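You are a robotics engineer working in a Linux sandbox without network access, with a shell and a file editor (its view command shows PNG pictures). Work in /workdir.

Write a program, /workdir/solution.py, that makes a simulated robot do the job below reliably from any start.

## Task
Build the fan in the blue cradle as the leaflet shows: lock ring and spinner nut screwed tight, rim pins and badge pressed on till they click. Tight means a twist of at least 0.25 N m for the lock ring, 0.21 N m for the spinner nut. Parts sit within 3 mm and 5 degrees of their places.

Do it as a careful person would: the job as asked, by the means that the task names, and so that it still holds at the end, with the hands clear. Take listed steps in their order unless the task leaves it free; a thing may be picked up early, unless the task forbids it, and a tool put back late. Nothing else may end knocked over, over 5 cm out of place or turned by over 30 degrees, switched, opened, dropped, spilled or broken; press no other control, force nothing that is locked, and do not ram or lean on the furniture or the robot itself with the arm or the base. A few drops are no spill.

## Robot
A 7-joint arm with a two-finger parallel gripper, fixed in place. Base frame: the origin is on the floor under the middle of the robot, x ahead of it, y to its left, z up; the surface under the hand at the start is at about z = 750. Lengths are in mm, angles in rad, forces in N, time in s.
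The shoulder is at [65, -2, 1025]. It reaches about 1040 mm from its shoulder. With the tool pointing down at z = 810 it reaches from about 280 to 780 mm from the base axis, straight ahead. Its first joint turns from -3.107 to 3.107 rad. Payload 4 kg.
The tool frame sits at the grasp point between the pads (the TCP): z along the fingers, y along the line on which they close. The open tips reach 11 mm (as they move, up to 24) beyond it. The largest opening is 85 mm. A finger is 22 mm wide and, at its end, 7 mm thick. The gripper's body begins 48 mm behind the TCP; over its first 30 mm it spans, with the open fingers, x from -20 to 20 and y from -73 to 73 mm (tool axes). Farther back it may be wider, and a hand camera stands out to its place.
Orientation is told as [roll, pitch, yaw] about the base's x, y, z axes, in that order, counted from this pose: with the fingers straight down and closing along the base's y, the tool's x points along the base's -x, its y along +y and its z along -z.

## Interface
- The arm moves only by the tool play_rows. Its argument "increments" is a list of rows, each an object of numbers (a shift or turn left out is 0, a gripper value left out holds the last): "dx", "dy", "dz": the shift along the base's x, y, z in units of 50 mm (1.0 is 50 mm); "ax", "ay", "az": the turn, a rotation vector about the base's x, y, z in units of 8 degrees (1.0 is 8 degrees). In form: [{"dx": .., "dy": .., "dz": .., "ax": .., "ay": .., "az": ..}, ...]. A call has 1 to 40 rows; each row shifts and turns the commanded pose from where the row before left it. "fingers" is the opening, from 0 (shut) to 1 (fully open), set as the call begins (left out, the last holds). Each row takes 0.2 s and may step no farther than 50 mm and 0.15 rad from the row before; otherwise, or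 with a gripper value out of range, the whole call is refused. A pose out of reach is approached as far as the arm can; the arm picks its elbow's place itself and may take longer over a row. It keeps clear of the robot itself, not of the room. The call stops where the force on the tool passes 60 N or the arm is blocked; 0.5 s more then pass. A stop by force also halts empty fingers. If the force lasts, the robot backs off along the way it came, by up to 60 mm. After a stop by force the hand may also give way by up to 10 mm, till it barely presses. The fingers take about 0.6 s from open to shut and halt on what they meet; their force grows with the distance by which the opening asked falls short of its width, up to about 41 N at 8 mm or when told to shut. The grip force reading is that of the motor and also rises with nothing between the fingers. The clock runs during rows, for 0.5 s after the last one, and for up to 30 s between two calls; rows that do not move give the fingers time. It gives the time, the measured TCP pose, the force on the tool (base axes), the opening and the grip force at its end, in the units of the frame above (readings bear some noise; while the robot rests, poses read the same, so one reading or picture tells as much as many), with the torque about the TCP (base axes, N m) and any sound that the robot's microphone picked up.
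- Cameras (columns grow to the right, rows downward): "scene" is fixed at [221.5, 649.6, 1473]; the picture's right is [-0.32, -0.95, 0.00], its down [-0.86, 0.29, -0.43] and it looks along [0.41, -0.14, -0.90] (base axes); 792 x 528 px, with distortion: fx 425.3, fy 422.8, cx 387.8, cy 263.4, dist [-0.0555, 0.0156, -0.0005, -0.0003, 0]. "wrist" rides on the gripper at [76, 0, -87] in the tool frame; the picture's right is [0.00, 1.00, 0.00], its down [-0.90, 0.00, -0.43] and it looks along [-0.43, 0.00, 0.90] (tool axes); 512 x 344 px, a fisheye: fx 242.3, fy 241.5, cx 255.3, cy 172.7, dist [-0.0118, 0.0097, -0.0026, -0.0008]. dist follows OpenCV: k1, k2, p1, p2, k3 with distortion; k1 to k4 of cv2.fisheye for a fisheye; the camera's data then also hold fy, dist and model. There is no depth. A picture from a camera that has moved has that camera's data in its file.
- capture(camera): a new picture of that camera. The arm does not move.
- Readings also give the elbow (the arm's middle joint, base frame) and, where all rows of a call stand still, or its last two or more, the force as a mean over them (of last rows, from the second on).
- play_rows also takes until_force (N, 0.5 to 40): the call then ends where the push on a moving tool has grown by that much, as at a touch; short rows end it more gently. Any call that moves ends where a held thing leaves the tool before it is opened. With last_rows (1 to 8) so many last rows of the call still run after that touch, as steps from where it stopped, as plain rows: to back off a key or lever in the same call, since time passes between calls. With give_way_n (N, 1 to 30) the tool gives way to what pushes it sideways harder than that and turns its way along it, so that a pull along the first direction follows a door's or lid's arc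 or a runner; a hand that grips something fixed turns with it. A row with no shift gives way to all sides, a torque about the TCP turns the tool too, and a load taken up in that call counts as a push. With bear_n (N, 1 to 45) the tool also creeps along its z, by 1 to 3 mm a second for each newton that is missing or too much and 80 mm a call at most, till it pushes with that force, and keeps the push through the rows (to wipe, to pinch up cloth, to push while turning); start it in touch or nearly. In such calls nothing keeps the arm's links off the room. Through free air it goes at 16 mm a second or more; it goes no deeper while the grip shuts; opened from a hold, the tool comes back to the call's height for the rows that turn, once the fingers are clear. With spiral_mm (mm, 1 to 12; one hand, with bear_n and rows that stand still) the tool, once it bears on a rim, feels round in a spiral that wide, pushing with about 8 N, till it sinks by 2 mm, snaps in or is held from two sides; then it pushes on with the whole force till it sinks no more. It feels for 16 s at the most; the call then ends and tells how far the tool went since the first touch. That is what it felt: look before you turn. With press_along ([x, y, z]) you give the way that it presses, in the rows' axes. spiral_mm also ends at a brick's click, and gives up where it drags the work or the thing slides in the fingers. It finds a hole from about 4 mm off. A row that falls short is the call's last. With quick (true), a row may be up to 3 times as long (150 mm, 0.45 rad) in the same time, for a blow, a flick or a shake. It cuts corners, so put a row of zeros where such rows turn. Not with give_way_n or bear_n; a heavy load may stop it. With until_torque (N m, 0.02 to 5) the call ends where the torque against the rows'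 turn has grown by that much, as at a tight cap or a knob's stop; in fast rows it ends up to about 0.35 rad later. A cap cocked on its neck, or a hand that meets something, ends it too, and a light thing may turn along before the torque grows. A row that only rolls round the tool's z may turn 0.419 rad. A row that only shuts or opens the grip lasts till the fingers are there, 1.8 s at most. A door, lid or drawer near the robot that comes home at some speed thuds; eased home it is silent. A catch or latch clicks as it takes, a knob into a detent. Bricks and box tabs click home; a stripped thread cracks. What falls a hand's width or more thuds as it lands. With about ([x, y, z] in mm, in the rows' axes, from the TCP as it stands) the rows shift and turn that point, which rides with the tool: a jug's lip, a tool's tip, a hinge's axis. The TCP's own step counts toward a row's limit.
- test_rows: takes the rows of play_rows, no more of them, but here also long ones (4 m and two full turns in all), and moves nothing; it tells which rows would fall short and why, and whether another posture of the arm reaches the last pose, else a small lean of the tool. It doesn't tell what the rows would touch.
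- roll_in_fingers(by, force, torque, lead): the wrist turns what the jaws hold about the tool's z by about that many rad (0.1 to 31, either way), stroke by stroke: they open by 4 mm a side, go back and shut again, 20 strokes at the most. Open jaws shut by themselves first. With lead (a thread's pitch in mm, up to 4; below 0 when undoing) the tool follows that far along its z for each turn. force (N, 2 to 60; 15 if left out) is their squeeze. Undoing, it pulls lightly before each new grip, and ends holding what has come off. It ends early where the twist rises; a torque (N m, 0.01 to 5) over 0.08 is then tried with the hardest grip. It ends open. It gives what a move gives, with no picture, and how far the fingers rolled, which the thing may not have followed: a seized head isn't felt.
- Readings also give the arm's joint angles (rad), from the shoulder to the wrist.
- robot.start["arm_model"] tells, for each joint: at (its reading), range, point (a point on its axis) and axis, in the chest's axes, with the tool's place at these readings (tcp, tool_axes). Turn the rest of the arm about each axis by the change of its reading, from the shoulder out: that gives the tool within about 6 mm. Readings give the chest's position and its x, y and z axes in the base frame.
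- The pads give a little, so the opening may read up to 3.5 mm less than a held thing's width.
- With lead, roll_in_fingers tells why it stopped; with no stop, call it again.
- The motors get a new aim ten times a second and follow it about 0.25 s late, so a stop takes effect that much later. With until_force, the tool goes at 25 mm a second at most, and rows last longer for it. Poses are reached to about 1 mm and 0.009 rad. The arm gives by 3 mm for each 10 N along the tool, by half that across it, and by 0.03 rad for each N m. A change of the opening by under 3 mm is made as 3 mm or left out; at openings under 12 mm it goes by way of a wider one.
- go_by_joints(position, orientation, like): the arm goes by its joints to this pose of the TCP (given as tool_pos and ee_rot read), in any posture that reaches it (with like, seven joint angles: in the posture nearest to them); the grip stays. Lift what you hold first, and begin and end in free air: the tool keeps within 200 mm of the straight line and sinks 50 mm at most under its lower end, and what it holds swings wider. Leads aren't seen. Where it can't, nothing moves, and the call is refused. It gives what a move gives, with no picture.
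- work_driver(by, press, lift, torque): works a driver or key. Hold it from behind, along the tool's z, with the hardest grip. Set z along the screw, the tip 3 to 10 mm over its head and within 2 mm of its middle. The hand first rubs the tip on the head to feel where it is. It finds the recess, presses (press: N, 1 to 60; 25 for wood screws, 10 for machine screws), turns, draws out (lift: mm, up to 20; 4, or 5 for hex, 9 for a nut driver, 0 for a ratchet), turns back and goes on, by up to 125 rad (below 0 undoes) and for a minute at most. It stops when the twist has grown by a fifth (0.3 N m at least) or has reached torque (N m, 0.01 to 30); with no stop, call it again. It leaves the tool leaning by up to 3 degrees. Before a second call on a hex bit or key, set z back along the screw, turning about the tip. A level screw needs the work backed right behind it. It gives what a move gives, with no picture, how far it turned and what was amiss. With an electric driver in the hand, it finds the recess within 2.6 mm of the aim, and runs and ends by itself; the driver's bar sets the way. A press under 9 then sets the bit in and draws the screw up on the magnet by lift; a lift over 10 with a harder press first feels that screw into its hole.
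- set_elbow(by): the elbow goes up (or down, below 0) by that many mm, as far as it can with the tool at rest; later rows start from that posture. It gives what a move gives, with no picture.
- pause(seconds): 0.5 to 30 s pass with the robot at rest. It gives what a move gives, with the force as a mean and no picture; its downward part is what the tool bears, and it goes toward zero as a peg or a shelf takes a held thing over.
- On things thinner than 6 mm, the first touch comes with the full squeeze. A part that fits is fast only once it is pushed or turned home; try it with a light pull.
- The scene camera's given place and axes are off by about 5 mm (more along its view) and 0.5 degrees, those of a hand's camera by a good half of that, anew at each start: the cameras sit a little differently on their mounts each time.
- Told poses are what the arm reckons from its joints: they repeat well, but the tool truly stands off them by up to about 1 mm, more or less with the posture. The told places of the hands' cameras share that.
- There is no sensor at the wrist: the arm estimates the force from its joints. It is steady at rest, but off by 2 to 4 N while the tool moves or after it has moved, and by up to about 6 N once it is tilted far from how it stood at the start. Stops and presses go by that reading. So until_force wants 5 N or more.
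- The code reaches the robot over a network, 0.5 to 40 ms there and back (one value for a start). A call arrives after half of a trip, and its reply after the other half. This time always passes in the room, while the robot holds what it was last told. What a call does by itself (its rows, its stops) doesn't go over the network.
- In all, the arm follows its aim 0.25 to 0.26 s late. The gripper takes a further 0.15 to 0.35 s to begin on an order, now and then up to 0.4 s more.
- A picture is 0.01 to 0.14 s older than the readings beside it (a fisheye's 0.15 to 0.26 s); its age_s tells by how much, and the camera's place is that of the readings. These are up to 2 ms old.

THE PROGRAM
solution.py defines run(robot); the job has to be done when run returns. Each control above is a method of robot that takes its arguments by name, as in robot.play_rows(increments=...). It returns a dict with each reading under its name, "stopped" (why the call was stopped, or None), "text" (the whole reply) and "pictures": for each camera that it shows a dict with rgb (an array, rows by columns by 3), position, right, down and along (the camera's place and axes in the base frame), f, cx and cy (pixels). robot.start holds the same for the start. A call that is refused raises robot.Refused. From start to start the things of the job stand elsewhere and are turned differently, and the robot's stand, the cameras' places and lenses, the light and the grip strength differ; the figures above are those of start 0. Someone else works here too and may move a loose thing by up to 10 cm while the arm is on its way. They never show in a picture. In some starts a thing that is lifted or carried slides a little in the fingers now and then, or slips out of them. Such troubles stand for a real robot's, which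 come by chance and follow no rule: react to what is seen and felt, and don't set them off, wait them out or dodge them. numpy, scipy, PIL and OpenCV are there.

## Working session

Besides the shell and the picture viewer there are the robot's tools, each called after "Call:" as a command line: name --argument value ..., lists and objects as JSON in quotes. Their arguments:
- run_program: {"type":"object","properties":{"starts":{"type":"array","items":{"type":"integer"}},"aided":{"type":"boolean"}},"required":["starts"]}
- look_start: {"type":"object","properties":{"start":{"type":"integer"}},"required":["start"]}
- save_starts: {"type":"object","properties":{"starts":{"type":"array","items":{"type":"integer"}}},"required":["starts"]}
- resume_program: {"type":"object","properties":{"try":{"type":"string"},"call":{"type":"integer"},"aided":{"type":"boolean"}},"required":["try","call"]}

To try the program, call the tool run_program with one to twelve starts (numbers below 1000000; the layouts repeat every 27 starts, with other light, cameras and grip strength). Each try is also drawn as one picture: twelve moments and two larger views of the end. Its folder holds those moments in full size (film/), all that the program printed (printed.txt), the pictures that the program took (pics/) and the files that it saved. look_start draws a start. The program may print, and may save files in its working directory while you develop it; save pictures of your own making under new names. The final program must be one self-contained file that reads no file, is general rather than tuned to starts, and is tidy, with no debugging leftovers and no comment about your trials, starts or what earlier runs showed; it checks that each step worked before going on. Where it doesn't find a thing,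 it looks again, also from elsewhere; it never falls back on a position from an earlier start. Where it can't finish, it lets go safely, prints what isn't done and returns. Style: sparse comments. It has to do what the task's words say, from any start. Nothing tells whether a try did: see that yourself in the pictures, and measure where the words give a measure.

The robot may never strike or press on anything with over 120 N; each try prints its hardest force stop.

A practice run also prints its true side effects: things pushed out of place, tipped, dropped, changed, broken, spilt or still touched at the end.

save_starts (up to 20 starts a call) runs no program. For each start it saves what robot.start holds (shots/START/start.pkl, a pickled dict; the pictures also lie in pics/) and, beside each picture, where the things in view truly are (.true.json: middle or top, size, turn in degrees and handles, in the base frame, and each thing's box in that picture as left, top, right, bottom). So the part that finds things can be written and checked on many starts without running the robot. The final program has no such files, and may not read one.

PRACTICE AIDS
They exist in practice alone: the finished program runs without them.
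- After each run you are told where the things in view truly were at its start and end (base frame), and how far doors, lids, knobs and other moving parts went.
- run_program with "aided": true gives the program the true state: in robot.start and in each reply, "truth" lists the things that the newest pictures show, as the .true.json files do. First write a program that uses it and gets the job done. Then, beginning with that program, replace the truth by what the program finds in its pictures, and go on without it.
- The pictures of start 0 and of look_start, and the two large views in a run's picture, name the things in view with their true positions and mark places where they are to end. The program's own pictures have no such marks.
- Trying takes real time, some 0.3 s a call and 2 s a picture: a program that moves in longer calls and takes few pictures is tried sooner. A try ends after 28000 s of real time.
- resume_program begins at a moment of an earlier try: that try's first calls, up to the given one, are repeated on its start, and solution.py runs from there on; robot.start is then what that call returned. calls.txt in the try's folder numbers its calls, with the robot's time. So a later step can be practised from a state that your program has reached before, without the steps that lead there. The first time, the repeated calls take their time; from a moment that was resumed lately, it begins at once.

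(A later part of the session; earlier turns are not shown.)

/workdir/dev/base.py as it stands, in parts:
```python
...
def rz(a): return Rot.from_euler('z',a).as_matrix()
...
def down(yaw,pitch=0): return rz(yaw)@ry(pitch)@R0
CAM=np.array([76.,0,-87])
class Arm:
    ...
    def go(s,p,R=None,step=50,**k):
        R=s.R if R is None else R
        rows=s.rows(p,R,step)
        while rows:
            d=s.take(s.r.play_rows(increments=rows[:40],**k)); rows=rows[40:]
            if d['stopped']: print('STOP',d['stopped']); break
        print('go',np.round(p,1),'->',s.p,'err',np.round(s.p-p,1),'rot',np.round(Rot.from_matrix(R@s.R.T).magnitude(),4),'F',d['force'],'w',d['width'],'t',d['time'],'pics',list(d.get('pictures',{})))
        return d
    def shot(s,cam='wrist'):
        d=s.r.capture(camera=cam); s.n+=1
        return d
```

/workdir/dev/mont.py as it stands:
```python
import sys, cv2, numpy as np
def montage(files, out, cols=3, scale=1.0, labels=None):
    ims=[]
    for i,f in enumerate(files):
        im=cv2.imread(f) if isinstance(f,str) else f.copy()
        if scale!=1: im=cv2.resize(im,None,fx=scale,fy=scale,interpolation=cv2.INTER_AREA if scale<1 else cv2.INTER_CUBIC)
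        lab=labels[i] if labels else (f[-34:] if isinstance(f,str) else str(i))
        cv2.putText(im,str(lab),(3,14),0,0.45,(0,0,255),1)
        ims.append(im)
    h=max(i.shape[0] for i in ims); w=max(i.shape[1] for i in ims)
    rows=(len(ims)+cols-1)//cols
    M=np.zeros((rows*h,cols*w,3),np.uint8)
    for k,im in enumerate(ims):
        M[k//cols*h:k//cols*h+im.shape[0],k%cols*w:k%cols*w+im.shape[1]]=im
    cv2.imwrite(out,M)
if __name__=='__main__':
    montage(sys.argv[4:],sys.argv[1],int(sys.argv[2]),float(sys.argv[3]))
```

```bash
cd /workdir; ls -R runs/004_start3 | head -80; head -c 600 runs/004_start3/printed.txt; echo; cat runs/004_start3/calls.txt | head; python3 dev/mont.py view/m1.png 4 1 $(ls runs/004_start3/pics/*wrist.png | tail -12)
```

```text
runs/004_start3:
calls.txt
film
film.png
pics
printed.txt
solution.py

runs/004_start3/film:
00_0s.png
01_0s.png
02_7s.png
03_7s.png
04_7s.png
05_12s.png
06_12s.png
07_18s.png
08_18s.png
09_18s.png
10_18s.png
11_18s.png

runs/004_start3/pics:
000_scene.json
000_scene.png
000_wrist.json
000_wrist.png
002_wrist.json
002_wrist.png
004_wrist.json
004_wrist.png
006_wrist.json
006_wrist.png
008_wrist.json
008_wrist.png
011_wrist.json
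011_wrist.png
013_wrist.json
013_wrist.png
015_wrist.json
015_wrist.png
018_wrist.json
018_wrist.png
020_wrist.json
020_wrist.png
022_wrist.json
022_wrist.png
024_wrist.json
024_wrist.png
027_wrist.json
027_wrist.png
/workdir/runs/004_start3 ['.link', 'solution.py', 'printed.txt', 'pics']
[{'name': 'fan motor', 'centre': [608.0, 35.0, 813.0], 'size': [56.0, 50.0, 126.0], 'yaw': 24.0, 'tilt': 0, 'foot_top_z': [750.0, 876.0]}, {'name': 'dished rear guard', 'centre': [384.0, 496.0, 772.0], 'size': [246.0, 225.0, 44.0], 'yaw': -86.0, 'tilt': 0, 'foot_top_z': [750.0, 794.0]}, {'name': 'shaft collar', 'centre': [534.0, -56.0, 755.0], 'size': [18.0, 17.0, 10.0], 'yaw': 74.0, 'tilt': 0, 'foot_top_z': [750.0, 760.0]}, {'name': 'small impeller', 'centre': [663.0, 418.0, 761.0], 'size': [162.0, 164.0, 22.0], 'yaw': -
1 1.8 s play_rows
2 1.8 s capture
3 2.8 s play_rows
4 2.8 s capture
5 3.8 s play_rows
6 3.8 s capture
7 4.8 s play_rows
8 4.8 s capture
9 6.9 s play_rows
10 6.9 s capture
```

View /workdir/view/m1.png

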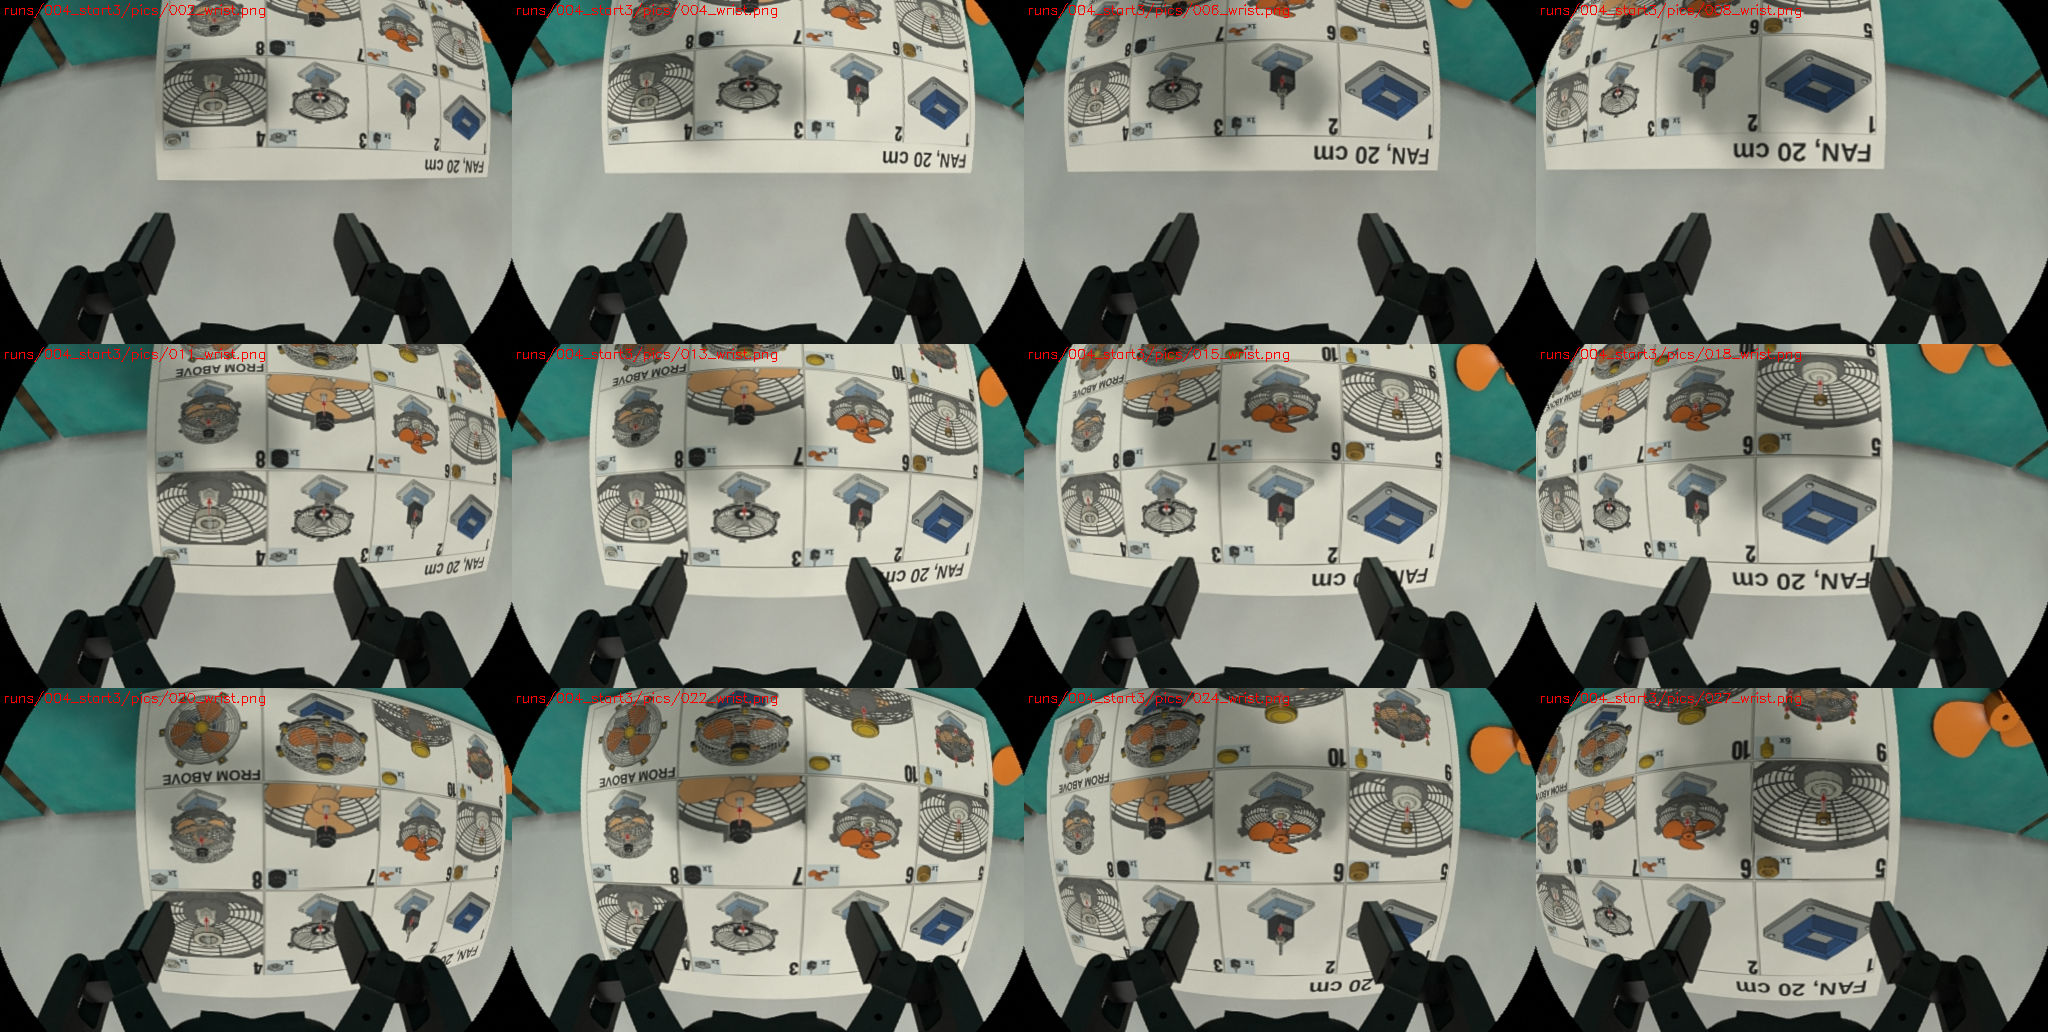

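View /workdir/runs/004_start3/film.png

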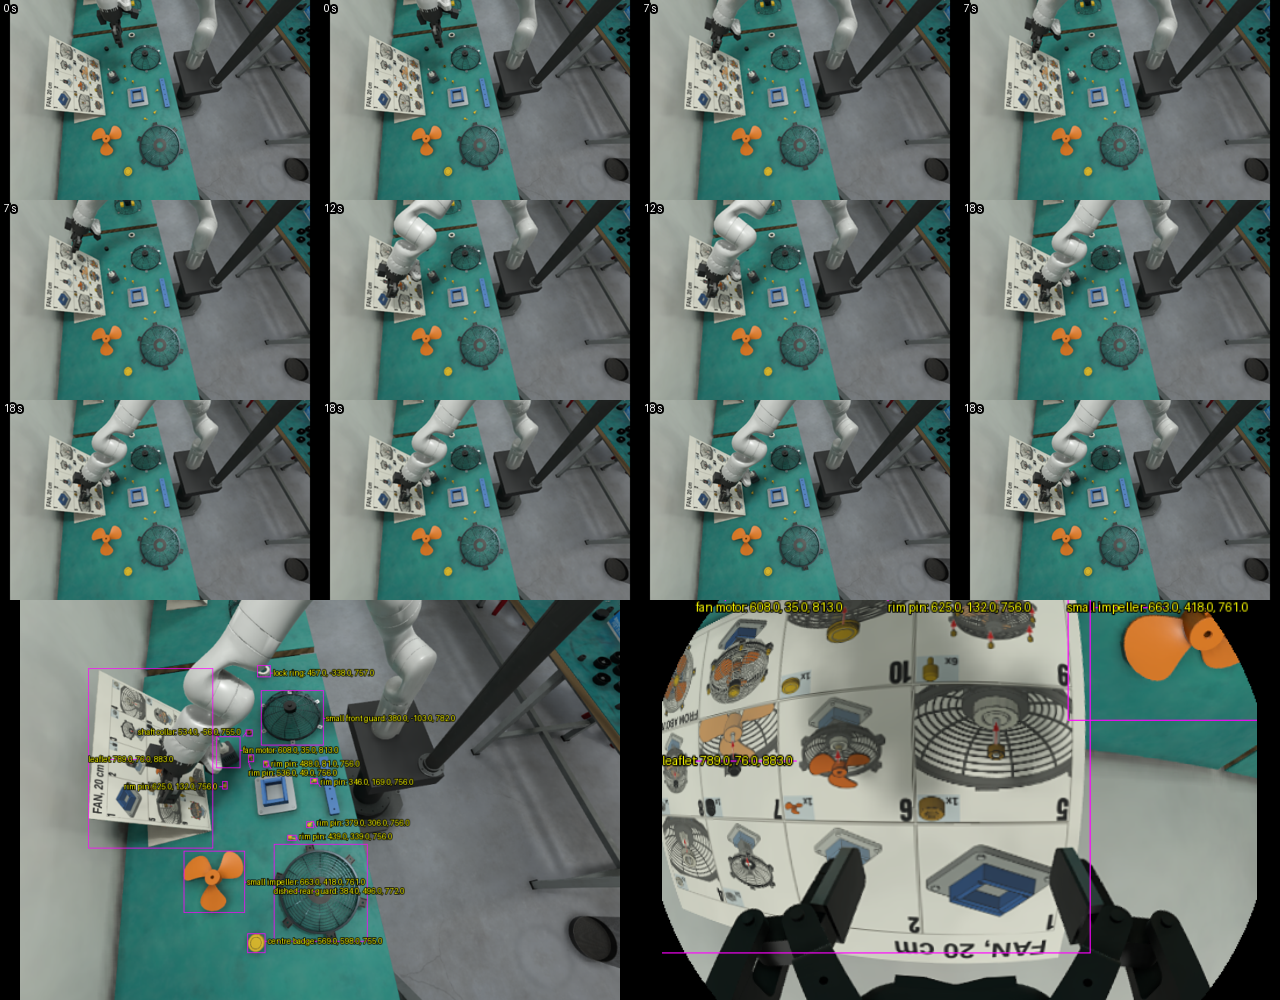

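```bash
cd /workdir; cat > dev/cam.py <<'E'
import numpy as np, cv2, json
class Cam:
    def __init__(s,d,rgb=None):
        s.o=np.array(d['position'],float)
        M=np.array([d['right'],d['down'],d['along']],float); u,_,v=np.linalg.svd(M); s.M=u@v
        s.f=np.array([d['f'],d.get('fy',d['f'])]); s.c=np.array([d['cx'],d['cy']]); s.k=np.array(d['dist'],float); s.fish=d['model']=='fisheye'
        s.rgb=d.get('rgb') if rgb is None else rgb
    def proj(s,P):
        q=(np.asarray(P,float)-s.o)@s.M.T; k=s.k
        if s.fish:
            r=np.hypot(q[...,0],q[...,1])+1e-12; t=np.arctan2(r,q[...,2]); t2=t*t
            td=t*(1+t2*(k[0]+t2*(k[1]+t2*(k[2]+t2*k[3]))))
            td=np.where(t>1.5,10,td)
            return q[...,:2]*(td/r)[...,None]*s.f+s.c
        z=np.maximum(q[...,2],1e-3); x=np.clip(q[...,0]/z,-3,3); y=np.clip(q[...,1]/z,-3,3); r2=x*x+y*y
        g=1+r2*(k[0]+r2*(k[1]+r2*k[4]))
        return np.stack([x*g+2*k[2]*x*y+k[3]*(r2+2*x*x),y*g+k[2]*(r2+2*y*y)+2*k[3]*x*y],-1)*s.f+s.c
    def ray(s,uv):
        n=(np.asarray(uv,float)-s.c)/s.f; k=s.k
        if s.fish:
            td=np.linalg.norm(n,axis=-1)+1e-12; t=td.copy()
            for _ in range(8):
                t2=t*t; t=td/(1+t2*(k[0]+t2*(k[1]+t2*(k[2]+t2*k[3]))))
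            q=np.concatenate([n*(np.sin(t)/td)[...,None],np.cos(t)[...,None]],-1)
        else:
            x,y=n[...,0],n[...,1]
            for _ in range(12):
                r2=x*x+y*y; g=1+r2*(k[0]+r2*(k[1]+r2*k[4]))
                x,y=(n[...,0]-2*k[2]*x*y-k[3]*(r2+2*x*x))/g,(n[...,1]-k[2]*(r2+2*y*y)-2*k[3]*x*y)/g
            q=np.stack([x,y,np.ones_like(x)],-1); q/=np.linalg.norm(q,axis=-1,keepdims=True)
        return q@s.M
    def hit(s,uv,z):
        d=s.ray(uv); return s.o+d*((z-s.o[2])/d[...,2])[...,None]
    def warp(s,c,u,v,hw,hh,res):
        a=np.arange(-hw,hw+1e-6,res); b=np.arange(-hh,hh+1e-6,res)
        P=np.array(c,float)+a[None,:,None]*np.array(u,float)+b[:,None,None]*np.array(v,float)
        uv=s.proj(P).astype(np.float32)
        return cv2.remap(s.rgb,uv[...,0],uv[...,1],cv2.INTER_CUBIC)
def load(f):
    f=f.replace('.png','').replace('.json','')
    return Cam(json.load(open(f+'.json')),cv2.imread(f+'.png')[...,::-1].copy())
def save(f,rgb): cv2.imwrite(f,np.ascontiguousarray(rgb[...,::-1]))
E
python3 - <<'E'
import sys; sys.path.insert(0,'/workdir/dev')
from cam import *
def tri(obs):
    A=np.zeros((3,3));b=np.zeros(3)
    for f,uv in obs:
        c=load(f); d=c.ray(uv); P=np.eye(3)-np.outer(d,d); A+=P; b+=P@c.o
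    return np.linalg.solve(A,b)
p='runs/004_start3/pics/%03d_wrist'
print(tri([(p%2,(158,179)),(p%4,(605-512,172))]))
print(tri([(p%6,(1438-1024,170)),(p%8,(1884-1536,168))]))
print(tri([(p%22,(783-512,882-688)),(p%24,(1214-1024,882-688))]))
print(tri([(p%22,(797-512,772-688)),(p%24,(1222-1024,772-688))]))
E
```

```text
[ 856.0715241  -125.01325065 1018.18506922]
[ 813.85261851  284.43471929 1018.64829419]
[832.56822948  65.7087209  898.76789259]
[771.46367462  72.02740199 809.7566728 ]
```

```bash
cd /workdir; cat > solution.py <<'E'
import sys,os
sys.path.insert(0,'/workdir/dev')
from base import *
def run(robot):
    a=Arm(robot)
    yaw=np.radians(5)
    ex=rz(yaw)@[1,0,0]; ey=rz(yaw)@[0,1,0]
    top=np.array([835,80,1015.]); dn=-0.42*ex+np.array([0,0,-0.907]); nrm=-0.907*ex+np.array([0,0,0.42])
    R=down(yaw,np.radians(-30))
    look=R@[-.43,0,.9]
    a.go([600,-70,1100],R)
    for i,v in enumerate((70,150,235)):
      for u in (-150,-50,50,150)[::1 if i%2==0 else -1]:
        t=top+dn*v+ey*u
        if i==2:
            R=down(yaw,np.radians(-15)); look=R@[-.43,0,.9]
        c=t-look*(140 if i<2 else 175)
        d=a.go(c-R@CAM,R)
        d=a.shot()
E
```

```text
(no output)
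```

Call:
run_program --starts '[3]'

```text
start 3: the program ran to its end; ended at 21 s after 25 calls; force stops 0; side effects: none; picture: runs/005_start3/film.png
truly, at the start (base frame, mm): fan motor middle [608.0, 35.0, 813.0], turned 24.0 degrees; dished rear guard middle [384.0, 496.0, 772.0], turned -86.0 degrees; shaft collar middle [534.0, -56.0, 755.0], turned 74.0 degrees; small impeller middle [663.0, 418.0, 761.0], turned -165.0 degrees; small front guard middle [380.0, -103.0, 782.0], turned -95.0 degrees; lock ring middle [457.0, -338.0, 757.0], turned -27.0 degrees; spinner nut middle [656.0, -237.0, 761.0], turned -29.0 degrees; centre badge middle [569.0, 598.0, 755.0], turned -90.0 degrees; rim pin middle [346.0, 169.0, 756.0], turned 23.0 degrees; rim pin middle [488.0, 81.0, 756.0], turned 102.0 degrees; rim pin middle [379.0, 306.0, 756.0], turned -139.0 degrees; rim pin middle [439.0, 339.0, 756.0], turned 156.0 degrees; rim pin middle [625.0, 132.0, 756.0], turned -105.0 degrees; rim pin middle [536.0, 49.0, 756.0], turned 109.0 degrees; leaflet middle [789.0, 76.0, 883.0], turned -85.0 degrees
truly, at the end (base frame, mm): fan motor middle [608.0, 35.0, 813.0], turned 24.0 degrees; dished rear guard middle [384.0, 496.0, 772.0], turned -86.0 degrees; shaft collar middle [534.0, -56.0, 755.0], turned 74.0 degrees; small impeller middle [663.0, 418.0, 761.0], turned -165.0 degrees; small front guard middle [380.0, -103.0, 782.0], turned -95.0 degrees; lock ring middle [457.0, -338.0, 757.0], turned -27.0 degrees; spinner nut middle [656.0, -237.0, 761.0], turned -29.0 degrees; centre badge middle [569.0, 598.0, 755.0], turned -90.0 degrees; rim pin middle [346.0, 169.0, 756.0], turned 23.0 degrees; rim pin middle [488.0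, 81.0, 756.0], turned 102.0 degrees; rim pin middle [379.0, 306.0, 756.0], turned -139.0 degrees; rim pin middle [439.0, 339.0, 756.0], turned 156.0 degrees; rim pin middle [625.0, 132.0, 756.0], turned -105.0 degrees; rim pin middle [536.0, 49.0, 756.0], turned 109.0 degrees; leaflet middle [789.0, 76.0, 883.0], turned -85.0 degrees
go [ 600  -70 1100] -> [ 599.7  -70.2 1100. ] err [-0.3 -0.2  0. ] rot 0.0032 F [-1.3, -2.2, 0.6] w 85.2 t 1.5 pics []
go [813.  -72.5 993.2] -> [813.6 -73.4 993.9] err [ 0.6 -0.9  0.7] rot 0.0018 F [-1.7, -2.1, -1.9] w 85.2 t 3.8 pics []
go [804.3  27.1 993.2] -> [804.3  27.4 992.7] err [ 0.   0.3 -0.5] rot 0.0048 F [-0.6, -2.2, -0.6] w 85.2 t 5.8 pics []
go [795.6 126.7 993.2] -> [795.1 125.9 992.5] err [-0.5 -0.8 -0.7] rot 0.0044 F [-1.4, -0.8, 0.5] w 85.2 t 7.5 pics []
go [786.8 226.4 993.2] -> [786.6 226.7 993.7] err [-0.2  0.3  0.5] rot 0.0033 F [-0.5, -0.9, -0.2] w 85.2 t 9.5 pics []
go [753.4 223.4 920.6] -> [753.6 224.6 921. ] err [0.2 1.2 0.4] rot 0.0033 F [1.0, -1.1, 0.4] w 85.2 t 11.2 pics []
go [762.1 123.8 920.6] -> [762.2 123.9 920. ] err [ 0.1  0.1 -0.6] rot 0.0048 F [-0.1, -1.5, 0.9] w 85.2 t 12.7 pics []
go [770.8  24.2 920.6] -> [770.5  25.3 921.1] err [-0.3  1.1  0.5] rot 0.0076 F [-0.5, 0.2, 0.1] w 85.2 t 13.9 pics []
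go [779.5 -75.4 920.6] -> [779.7 -75.9 920.4] err [ 0.2 -0.5 -0.2] rot 0.004 F [0.0, 0.2, 1.1] w 85.2 t 15.1 pics []
go [732.3 -79.6 870.1] -> [732.5 -79.2 870.8] err [0.2 0.4 0.7] rot 0.0058 F [-0.1, -2.6, 0.6] w 85.2 t 16.2 pics []
go [723.6  20.1 870.1] -> [723.1  19.5 869.9] err [-0.5 -0.6 -0.2] rot 0.0041 F [-1.5, 0.1, 0.5] w 85.2 t 17.4 pics []
go [714.9 119.7 870.1] -> [715.4 119.2 869.5] err [ 0.5 -0.5 -0.6] rot 0.0054 F [-0.7, -0.5, -1.1] w 85.2 t 18.8 pics []
go [706.1 219.3 870.1] -> [706.1 219.2 870.3] err [-0.  -0.1  0.2] rot 0.0027 F [-0.9, -2.0, -1.0] w 85.2 t 20.8 pics []
```

```bash
cd /workdir; python3 - <<'E'
import sys,glob; sys.path.insert(0,'/workdir/dev')
from cam import *
from mont import montage
from base import rz
fs=sorted(glob.glob('runs/005_start3/pics/*wrist.png'))[1:]
yaw=np.radians(5)
ex=rz(yaw)@[1,0,0]; ey=rz(yaw)@[0,1,0]
top=np.array([835,80,1015.]); dn=-0.42*ex+np.array([0,0,-0.907])
ims={}
k=0
for i,v in enumerate((70,150,235)):
    for u in (-150,-50,50,150)[::1 if i%2==0 else -1]:
        c=load(fs[k]);k+=1
        t=top+dn*(v+10)+ey*u
        ims[(i,-u)]=c.warp(t,-ey,dn,62,56,0.26)[...,::-1]
montage([ims[k] for k in sorted(ims)],'view/m1.png',4,1,labels=['']*12)
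E
```

```text
(no output)
```

View /workdir/view/m1.png

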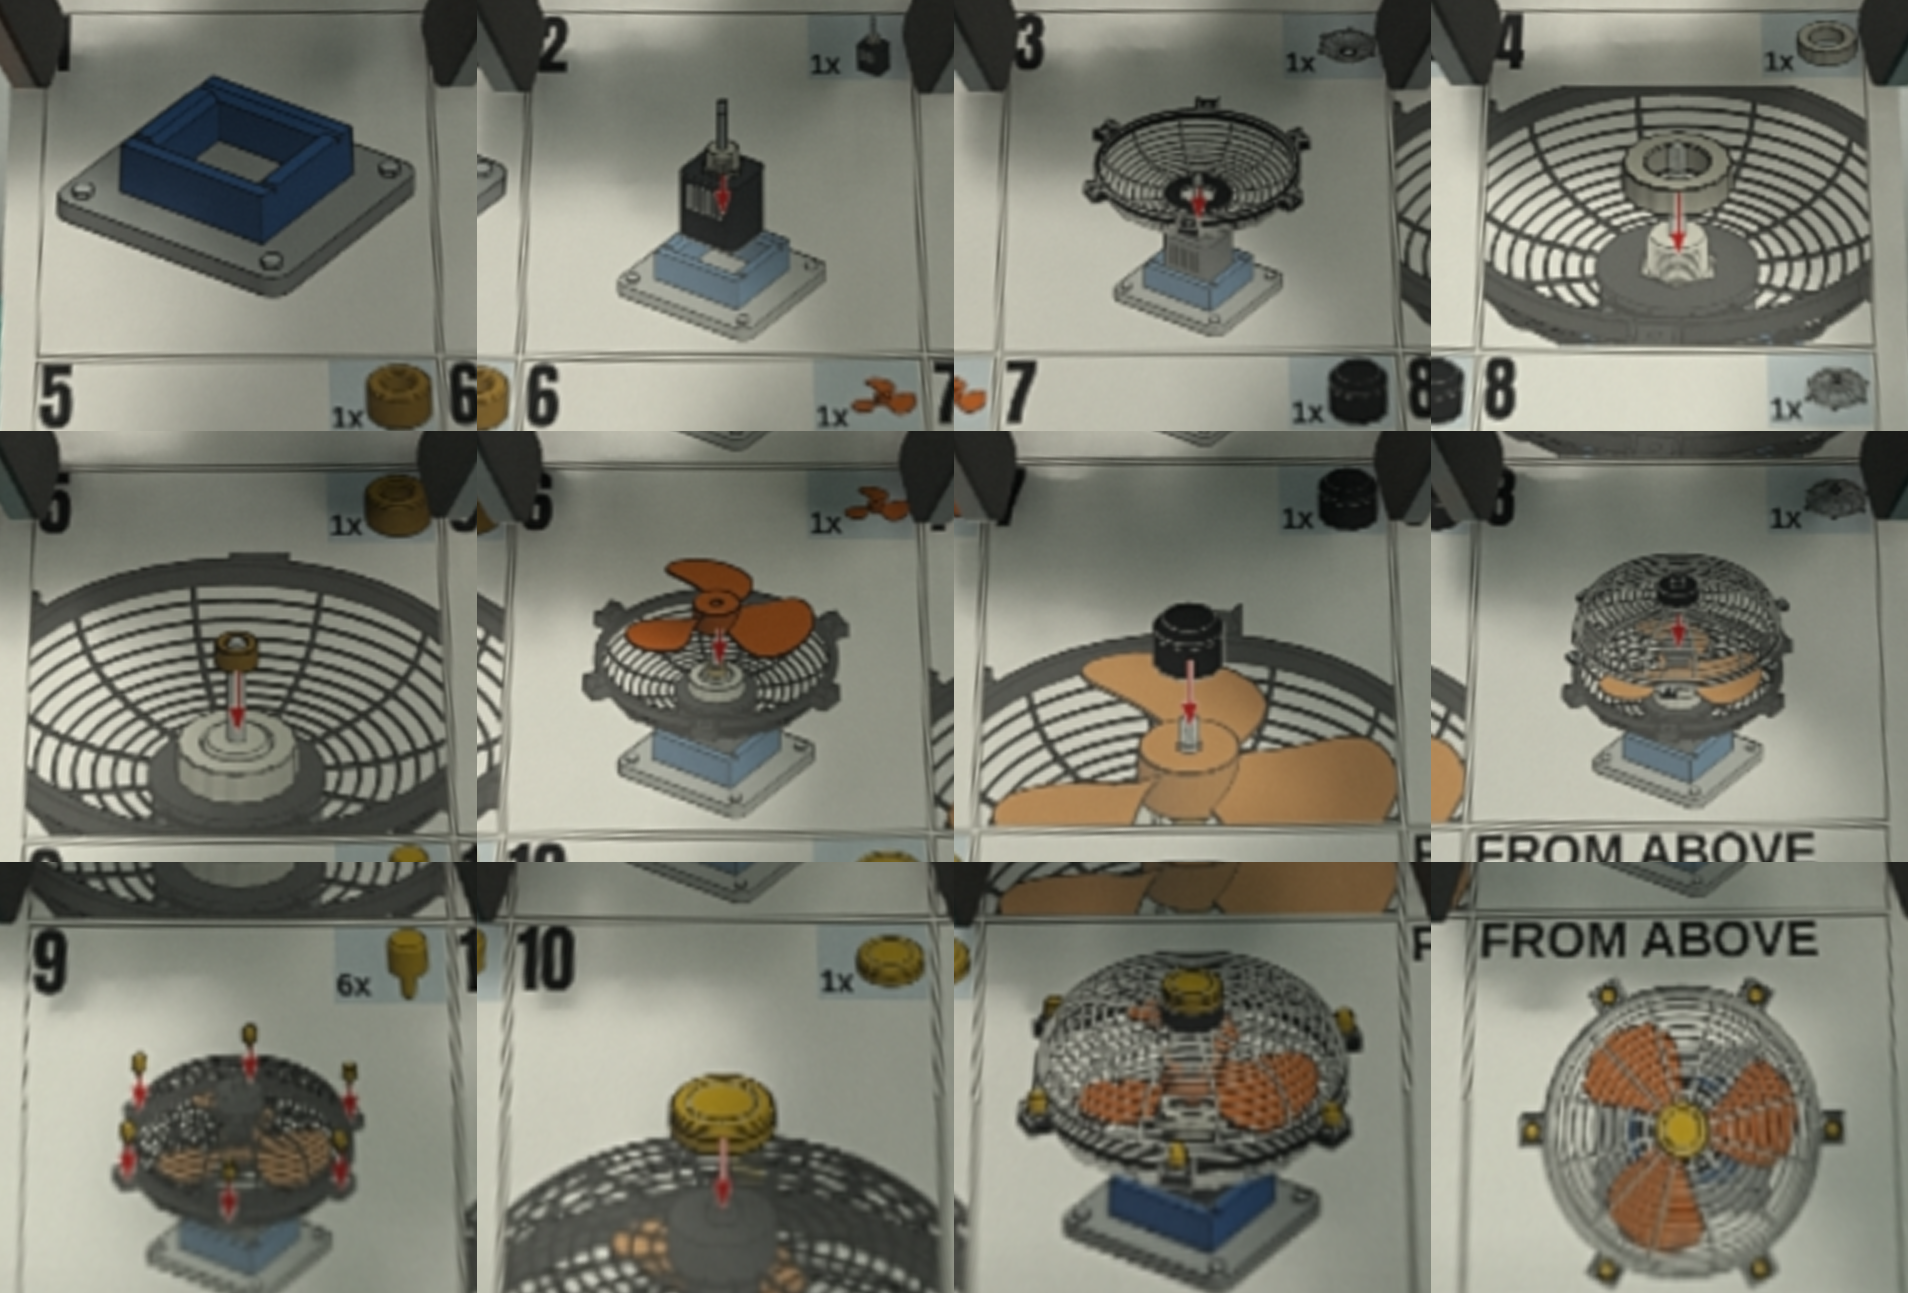

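```bash
cd /workdir; cat > solution.py <<'E'
import sys,os
sys.path.insert(0,'/workdir/dev')
from base import *
def run(robot):
    a=Arm(robot)
    def view(name,t,dist,yaw,pitch):
        R=down(np.radians(yaw),np.radians(pitch)); look=R@[-.43,0,.9]
        p=np.array(t)-look*dist-R@CAM
        if np.linalg.norm((p-a.p)[:2])>120 or Rot.from_matrix(R@a.R.T).magnitude()>0.6:
            z=max(p[2],a.p[2],930)
            a.go([*a.p[:2],z]); a.go([*p[:2],z],R)
        a.go(p,R); d=a.shot()
        pic=d['pictures']['wrist']
        cv2.imwrite(f'{name}.png',pic['rgb'][...,::-1])
        json.dump({k:(v.tolist() if hasattr(v,'tolist') else v) for k,v in pic.items() if k!='rgb'},open(name+'.json','w'))
    view('motor_top',[608,35,830],175,0,25)
    view('motor_a',[608,35,830],170,-66,-25)
    view('motor_b',[608,35,830],170,24,-25)
    view('motor_c',[608,35,830],170,80,-15)
    view('collar_a',[534,-56,755],140,0,0)
    view('collar_b',[534,-56,755],150,0,25)
    view('nut_a',[656,-237,761],140,0,-15)
    view('nut_b',[656,-237,761],150,0,25)
    view('ring_a',[457,-338,757],140,-30,-15)
    view('ring_b',[457,-338,757],150,-30,25)
    view('fg_a',[380,-103,790],200,-30,25)
    view('fg_b',[380,-103,790],170,-80,-20)
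    view('fg_c',[380,-3,760],140,-80,-10)
    view('pin_a',[488,81,756],135,10,0)
    view('pin_b',[488,81,756],140,10,25)
    view('cradle_a',[500,200,770],170,0,25)
    view('cradle_b',[500,200,770],170,0,-20)
    view('cradle_c',[500,200,770],170,90,-20)
    view('rack_a',[320,200,760],170,0,25)
    view('rack_b',[320,200,760],150,90,-10)
    view('rg_a',[384,496,770],210,30,25)
    view('rg_b',[384,496,770],170,90,-10)
    view('rg_c',[384,380,785],150,90,-20)
    view('rg_d',[384,380,785],150,30,10)
    view('imp_a',[663,418,765],170,30,25)
    view('imp_b',[663,418,765],150,30,-20)
    view('badge_a',[569,598,755],150,45,25)
    view('badge_b',[569,598,755],150,45,-25)
E
```

```text
(no output)
```

Call:
run_program --starts '[3]' --aided true

```text
start 3: the program ran to its end; ended at 115 s after 102 calls; force stops 0; side effects: none; picture: runs/006_start3/film.png
truly, at the start (base frame, mm): fan motor middle [608.0, 35.0, 813.0], turned 24.0 degrees; dished rear guard middle [384.0, 496.0, 772.0], turned -86.0 degrees; shaft collar middle [534.0, -56.0, 755.0], turned 74.0 degrees; small impeller middle [663.0, 418.0, 761.0], turned -165.0 degrees; small front guard middle [380.0, -103.0, 782.0], turned -95.0 degrees; lock ring middle [457.0, -338.0, 757.0], turned -27.0 degrees; spinner nut middle [656.0, -237.0, 761.0], turned -29.0 degrees; centre badge middle [569.0, 598.0, 755.0], turned -90.0 degrees; rim pin middle [346.0, 169.0, 756.0], turned 23.0 degrees; rim pin middle [488.0, 81.0, 756.0], turned 102.0 degrees; rim pin middle [379.0, 306.0, 756.0], turned -139.0 degrees; rim pin middle [439.0, 339.0, 756.0], turned 156.0 degrees; rim pin middle [625.0, 132.0, 756.0], turned -105.0 degrees; rim pin middle [536.0, 49.0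, 756.0], turned 109.0 degrees; leaflet middle [789.0, 76.0, 883.0], turned -85.0 degrees
truly, at the end (base frame, mm): fan motor middle [608.0, 35.0, 813.0], turned 24.0 degrees; dished rear guard middle [384.0, 496.0, 772.0], turned -86.0 degrees; shaft collar middle [534.0, -56.0, 755.0], turned 74.0 degrees; small impeller middle [663.0, 418.0, 761.0], turned -165.0 degrees; small front guard middle [380.0, -103.0, 782.0], turned -95.0 degrees; lock ring middle [457.0, -338.0, 757.0], turned -27.0 degrees; spinner nut middle [656.0, -237.0, 761.0], turned -29.0 degrees; centre badge middle [569.0, 598.0, 755.0], turned -90.0 degrees; rim pin middle [346.0, 169.0, 756.0], turned 23.0 degrees; rim pin middle [488.0, 81.0, 756.0], turned 102.0 degrees; rim pin middle [379.0, 306.0, 756.0], turned -139.0 degrees; rim pin middle [625.0, 132.0, 756.0], turned -105.0 degrees; rim pin middle [536.0, 49.0, 756.0], turned 109.0 degrees
.8] err [ -8.3 -28.7  -0.2] rot 0.1141 F [0.0, -0.4, 0.3] w 85.2 t 87.1 pics []
go [410.1 511.1 868.5] -> [404.1 489.6 912.8] err [ -6.  -21.5  44.3] rot 0.0815 F [-0.1, 0.6, -0.5] w 85.2 t 88.5 pics []
go [404.1 489.6 930. ] -> [403.1 488.8 922.1] err [-1.  -0.8 -7.9] rot 0.003 F [0.4, 0.4, -1.3] w 85.2 t 89.7 pics []
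go [384.  487.4 930. ] -> [384.2 487.  930.6] err [ 0.2 -0.4  0.6] rot 0.0043 F [-0.9, 0.2, -0.2] w 85.2 t 92.0 pics []
go [384.  487.4 835.5] -> [383.6 487.4 835.2] err [-0.4  0.  -0.3] rot 0.0044 F [-0.7, -0.2, 0.6] w 85.2 t 93.1 pics []
go [384.  374.4 834. ] -> [384.1 374.1 834.6] err [ 0.1 -0.3  0.6] rot 0.0047 F [-0.1, -1.2, 0.0] w 85.2 t 94.4 pics []
go [384.1 374.1 930. ] -> [384.2 374.6 930.2] err [0.1 0.5 0.2] rot 0.0032 F [0.4, 0.2, 1.3] w 85.2 t 95.4 pics []
go [401.  389.8 930. ] -> [401.2 389.6 929.4] err [ 0.2 -0.2 -0.6] rot 0.0025 F [-0.9, 0.2, -0.5] w 85.2 t 97.6 pics []
go [401.  389.8 830.3] -> [401.2 389.7 830. ] err [ 0.2 -0.1 -0.3] rot 0.0022 F [-0.5, -0.6, 0.6] w 85.2 t 98.6 pics []
go [401.2 389.7 930. ] -> [400.5 390.1 930.7] err [-0.7  0.4  0.7] rot 0.0022 F [-0.4, -0.3, -0.2] w 85.2 t 99.8 pics []
go [689.4 433.3 930. ] -> [524.2 408.  929.7] err [-165.2  -25.3   -0.3] rot 0.1513 F [-0.4, -0.3, 1.5] w 85.2 t 102.0 pics []
go [689.4 433.3 823.6] -> [525.4 407.9 928.6] err [-164.   -25.4  105. ] rot 0.1513 F [0.4, 0.0, 0.9] w 85.2 t 102.8 pics []
go [525.4 407.9 930. ] -> [525.2 407.7 930.7] err [-0.2 -0.2  0.7] rot 0.002 F [-1.0, 0.1, 0.8] w 85.2 t 103.6 pics []
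go [658.1 415.2 930. ] -> [657.9 414.4 930.6] err [-0.2 -0.8  0.6] rot 0.0037 F [-2.5, -1.2, -0.4] w 85.2 t 105.4 pics []
go [658.1 415.2 814. ] -> [658.8 415.9 813.5] err [ 0.7  0.7 -0.5] rot 0.006 F [-0.7, 0.2, -0.1] w 85.2 t 106.5 pics []
go [658.8 415.9 930. ] -> [658.4 415.9 929.4] err [-0.4  0.  -0.6] rot 0.0027 F [0.0, -1.0, -0.3] w 85.2 t 107.8 pics []
go [590.7 619.7 930. ] -> [640.7 469.5 929.7] err [  50.  -150.2   -0.3] rot 0.615 F [-0.1, 0.6, -0.5] w 85.2 t 109.6 pics []
go [590.7 619.7 793.6] -> [640.1 470.5 928.8] err [  49.4 -149.2  135.2] rot 0.6055 F [0.5, 0.8, -0.9] w 85.2 t 110.3 pics []
go [640.1 470.5 930. ] -> [640.2 470.3 929.8] err [ 0.1 -0.2 -0.2] rot 0.001 F [1.1, 1.0, -1.4] w 85.2 t 111.1 pics []
go [562. 591. 930.] -> [562.  590.9 931.3] err [-0.  -0.1  1.3] rot 0.0071 F [0.4, -1.7, 0.5] w 85.2 t 112.8 pics []
go [562.  591.  803.4] -> [561.9 591.2 804.7] err [-0.1  0.2  1.3] rot 0.0083 F [0.5, -0.8, -0.6] w 85.2 t 114.7 pics []
```

```bash
cd /workdir/runs/006_start3; grep -n -B1 -A1 STOP printed.txt | head -40; awk '{print}' printed.txt | grep -v "err \[ *-\?[01]\.[0-9]* *-\?[01]\.[0-9]* *-\?[01]\.[0-9]* *\]" | head -30; python3 ../../dev/mont.py ../../view/m1.png 4 1 motor_*.png collar_?.png nut_?.png ring_?.png pin_?.png;  python3 ../../dev/mont.py ../../view/m2.png 4 1 fg_*.png cradle_?.png rack_?.png rg_?.png imp_?.png badge_?.png
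```

```text
go [ 638.5   35.  1066.6] -> [ 587.8   31.8 1066.8] err [-50.7  -3.2   0.2] rot 0.1453 F [0.6, 0.7, 0.7] w 85.2 t 3.4 pics []
go [638.6  35.  930. ] -> [637.   34.4 908.4] err [ -1.6  -0.6 -21.6] rot 0.0073 F [0.0, -0.6, 0.9] w 85.2 t 6.3 pics []
go [605.5  20.9 930. ] -> [594.8  22.7 930. ] err [-10.7   1.8   0. ] rot 0.5218 F [-2.1, 0.2, 0.3] w 85.2 t 18.1 pics []
go [605.5  20.9 894.5] -> [594.8  22.7 930.1] err [-10.7   1.8  35.6] rot 0.5218 F [-2.2, 0.2, 0.4] w 85.2 t 18.9 pics []
go [ 686.7 -237.   930. ] -> [ 669.6 -237.2  929.6] err [-17.1  -0.2  -0.4] rot 0.4434 F [-2.4, -1.6, 0.1] w 85.2 t 31.2 pics []
go [ 686.7 -237.   799.6] -> [ 669.5 -238.6  926.7] err [-17.2  -1.6 127.1] rot 0.4336 F [0.4, 0.6, 0.1] w 85.2 t 31.9 pics []
go [500.  180.2 930. ] -> [498.2 182.5 928.8] err [-1.8  2.3 -1.2] rot 0.1981 F [0.3, 0.3, 0.2] w 85.2 t 70.7 pics []
go [500.  180.2 833. ] -> [497.9 181.4 925.8] err [-2.1  1.2 92.8] rot 0.1988 F [0.3, 0.3, 0.9] w 85.2 t 71.5 pics []
go [410.1 511.1 930. ] -> [401.8 482.4 929.8] err [ -8.3 -28.7  -0.2] rot 0.1141 F [0.0, -0.4, 0.3] w 85.2 t 87.1 pics []
go [410.1 511.1 868.5] -> [404.1 489.6 912.8] err [ -6.  -21.5  44.3] rot 0.0815 F [-0.1, 0.6, -0.5] w 85.2 t 88.5 pics []
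go [404.1 489.6 930. ] -> [403.1 488.8 922.1] err [-1.  -0.8 -7.9] rot 0.003 F [0.4, 0.4, -1.3] w 85.2 t 89.7 pics []
go [689.4 433.3 930. ] -> [524.2 408.  929.7] err [-165.2  -25.3   -0.3] rot 0.1513 F [-0.4, -0.3, 1.5] w 85.2 t 102.0 pics []
go [689.4 433.3 823.6] -> [525.4 407.9 928.6] err [-164.   -25.4  105. ] rot 0.1513 F [0.4, 0.0, 0.9] w 85.2 t 102.8 pics []
go [590.7 619.7 930. ] -> [640.7 469.5 929.7] err [  50.  -150.2   -0.3] rot 0.615 F [-0.1, 0.6, -0.5] w 85.2 t 109.6 pics []
go [590.7 619.7 793.6] -> [640.1 470.5 928.8] err [  49.4 -149.2  135.2] rot 0.6055 F [0.5, 0.8, -0.9] w 85.2 t 110.3 pics []
```

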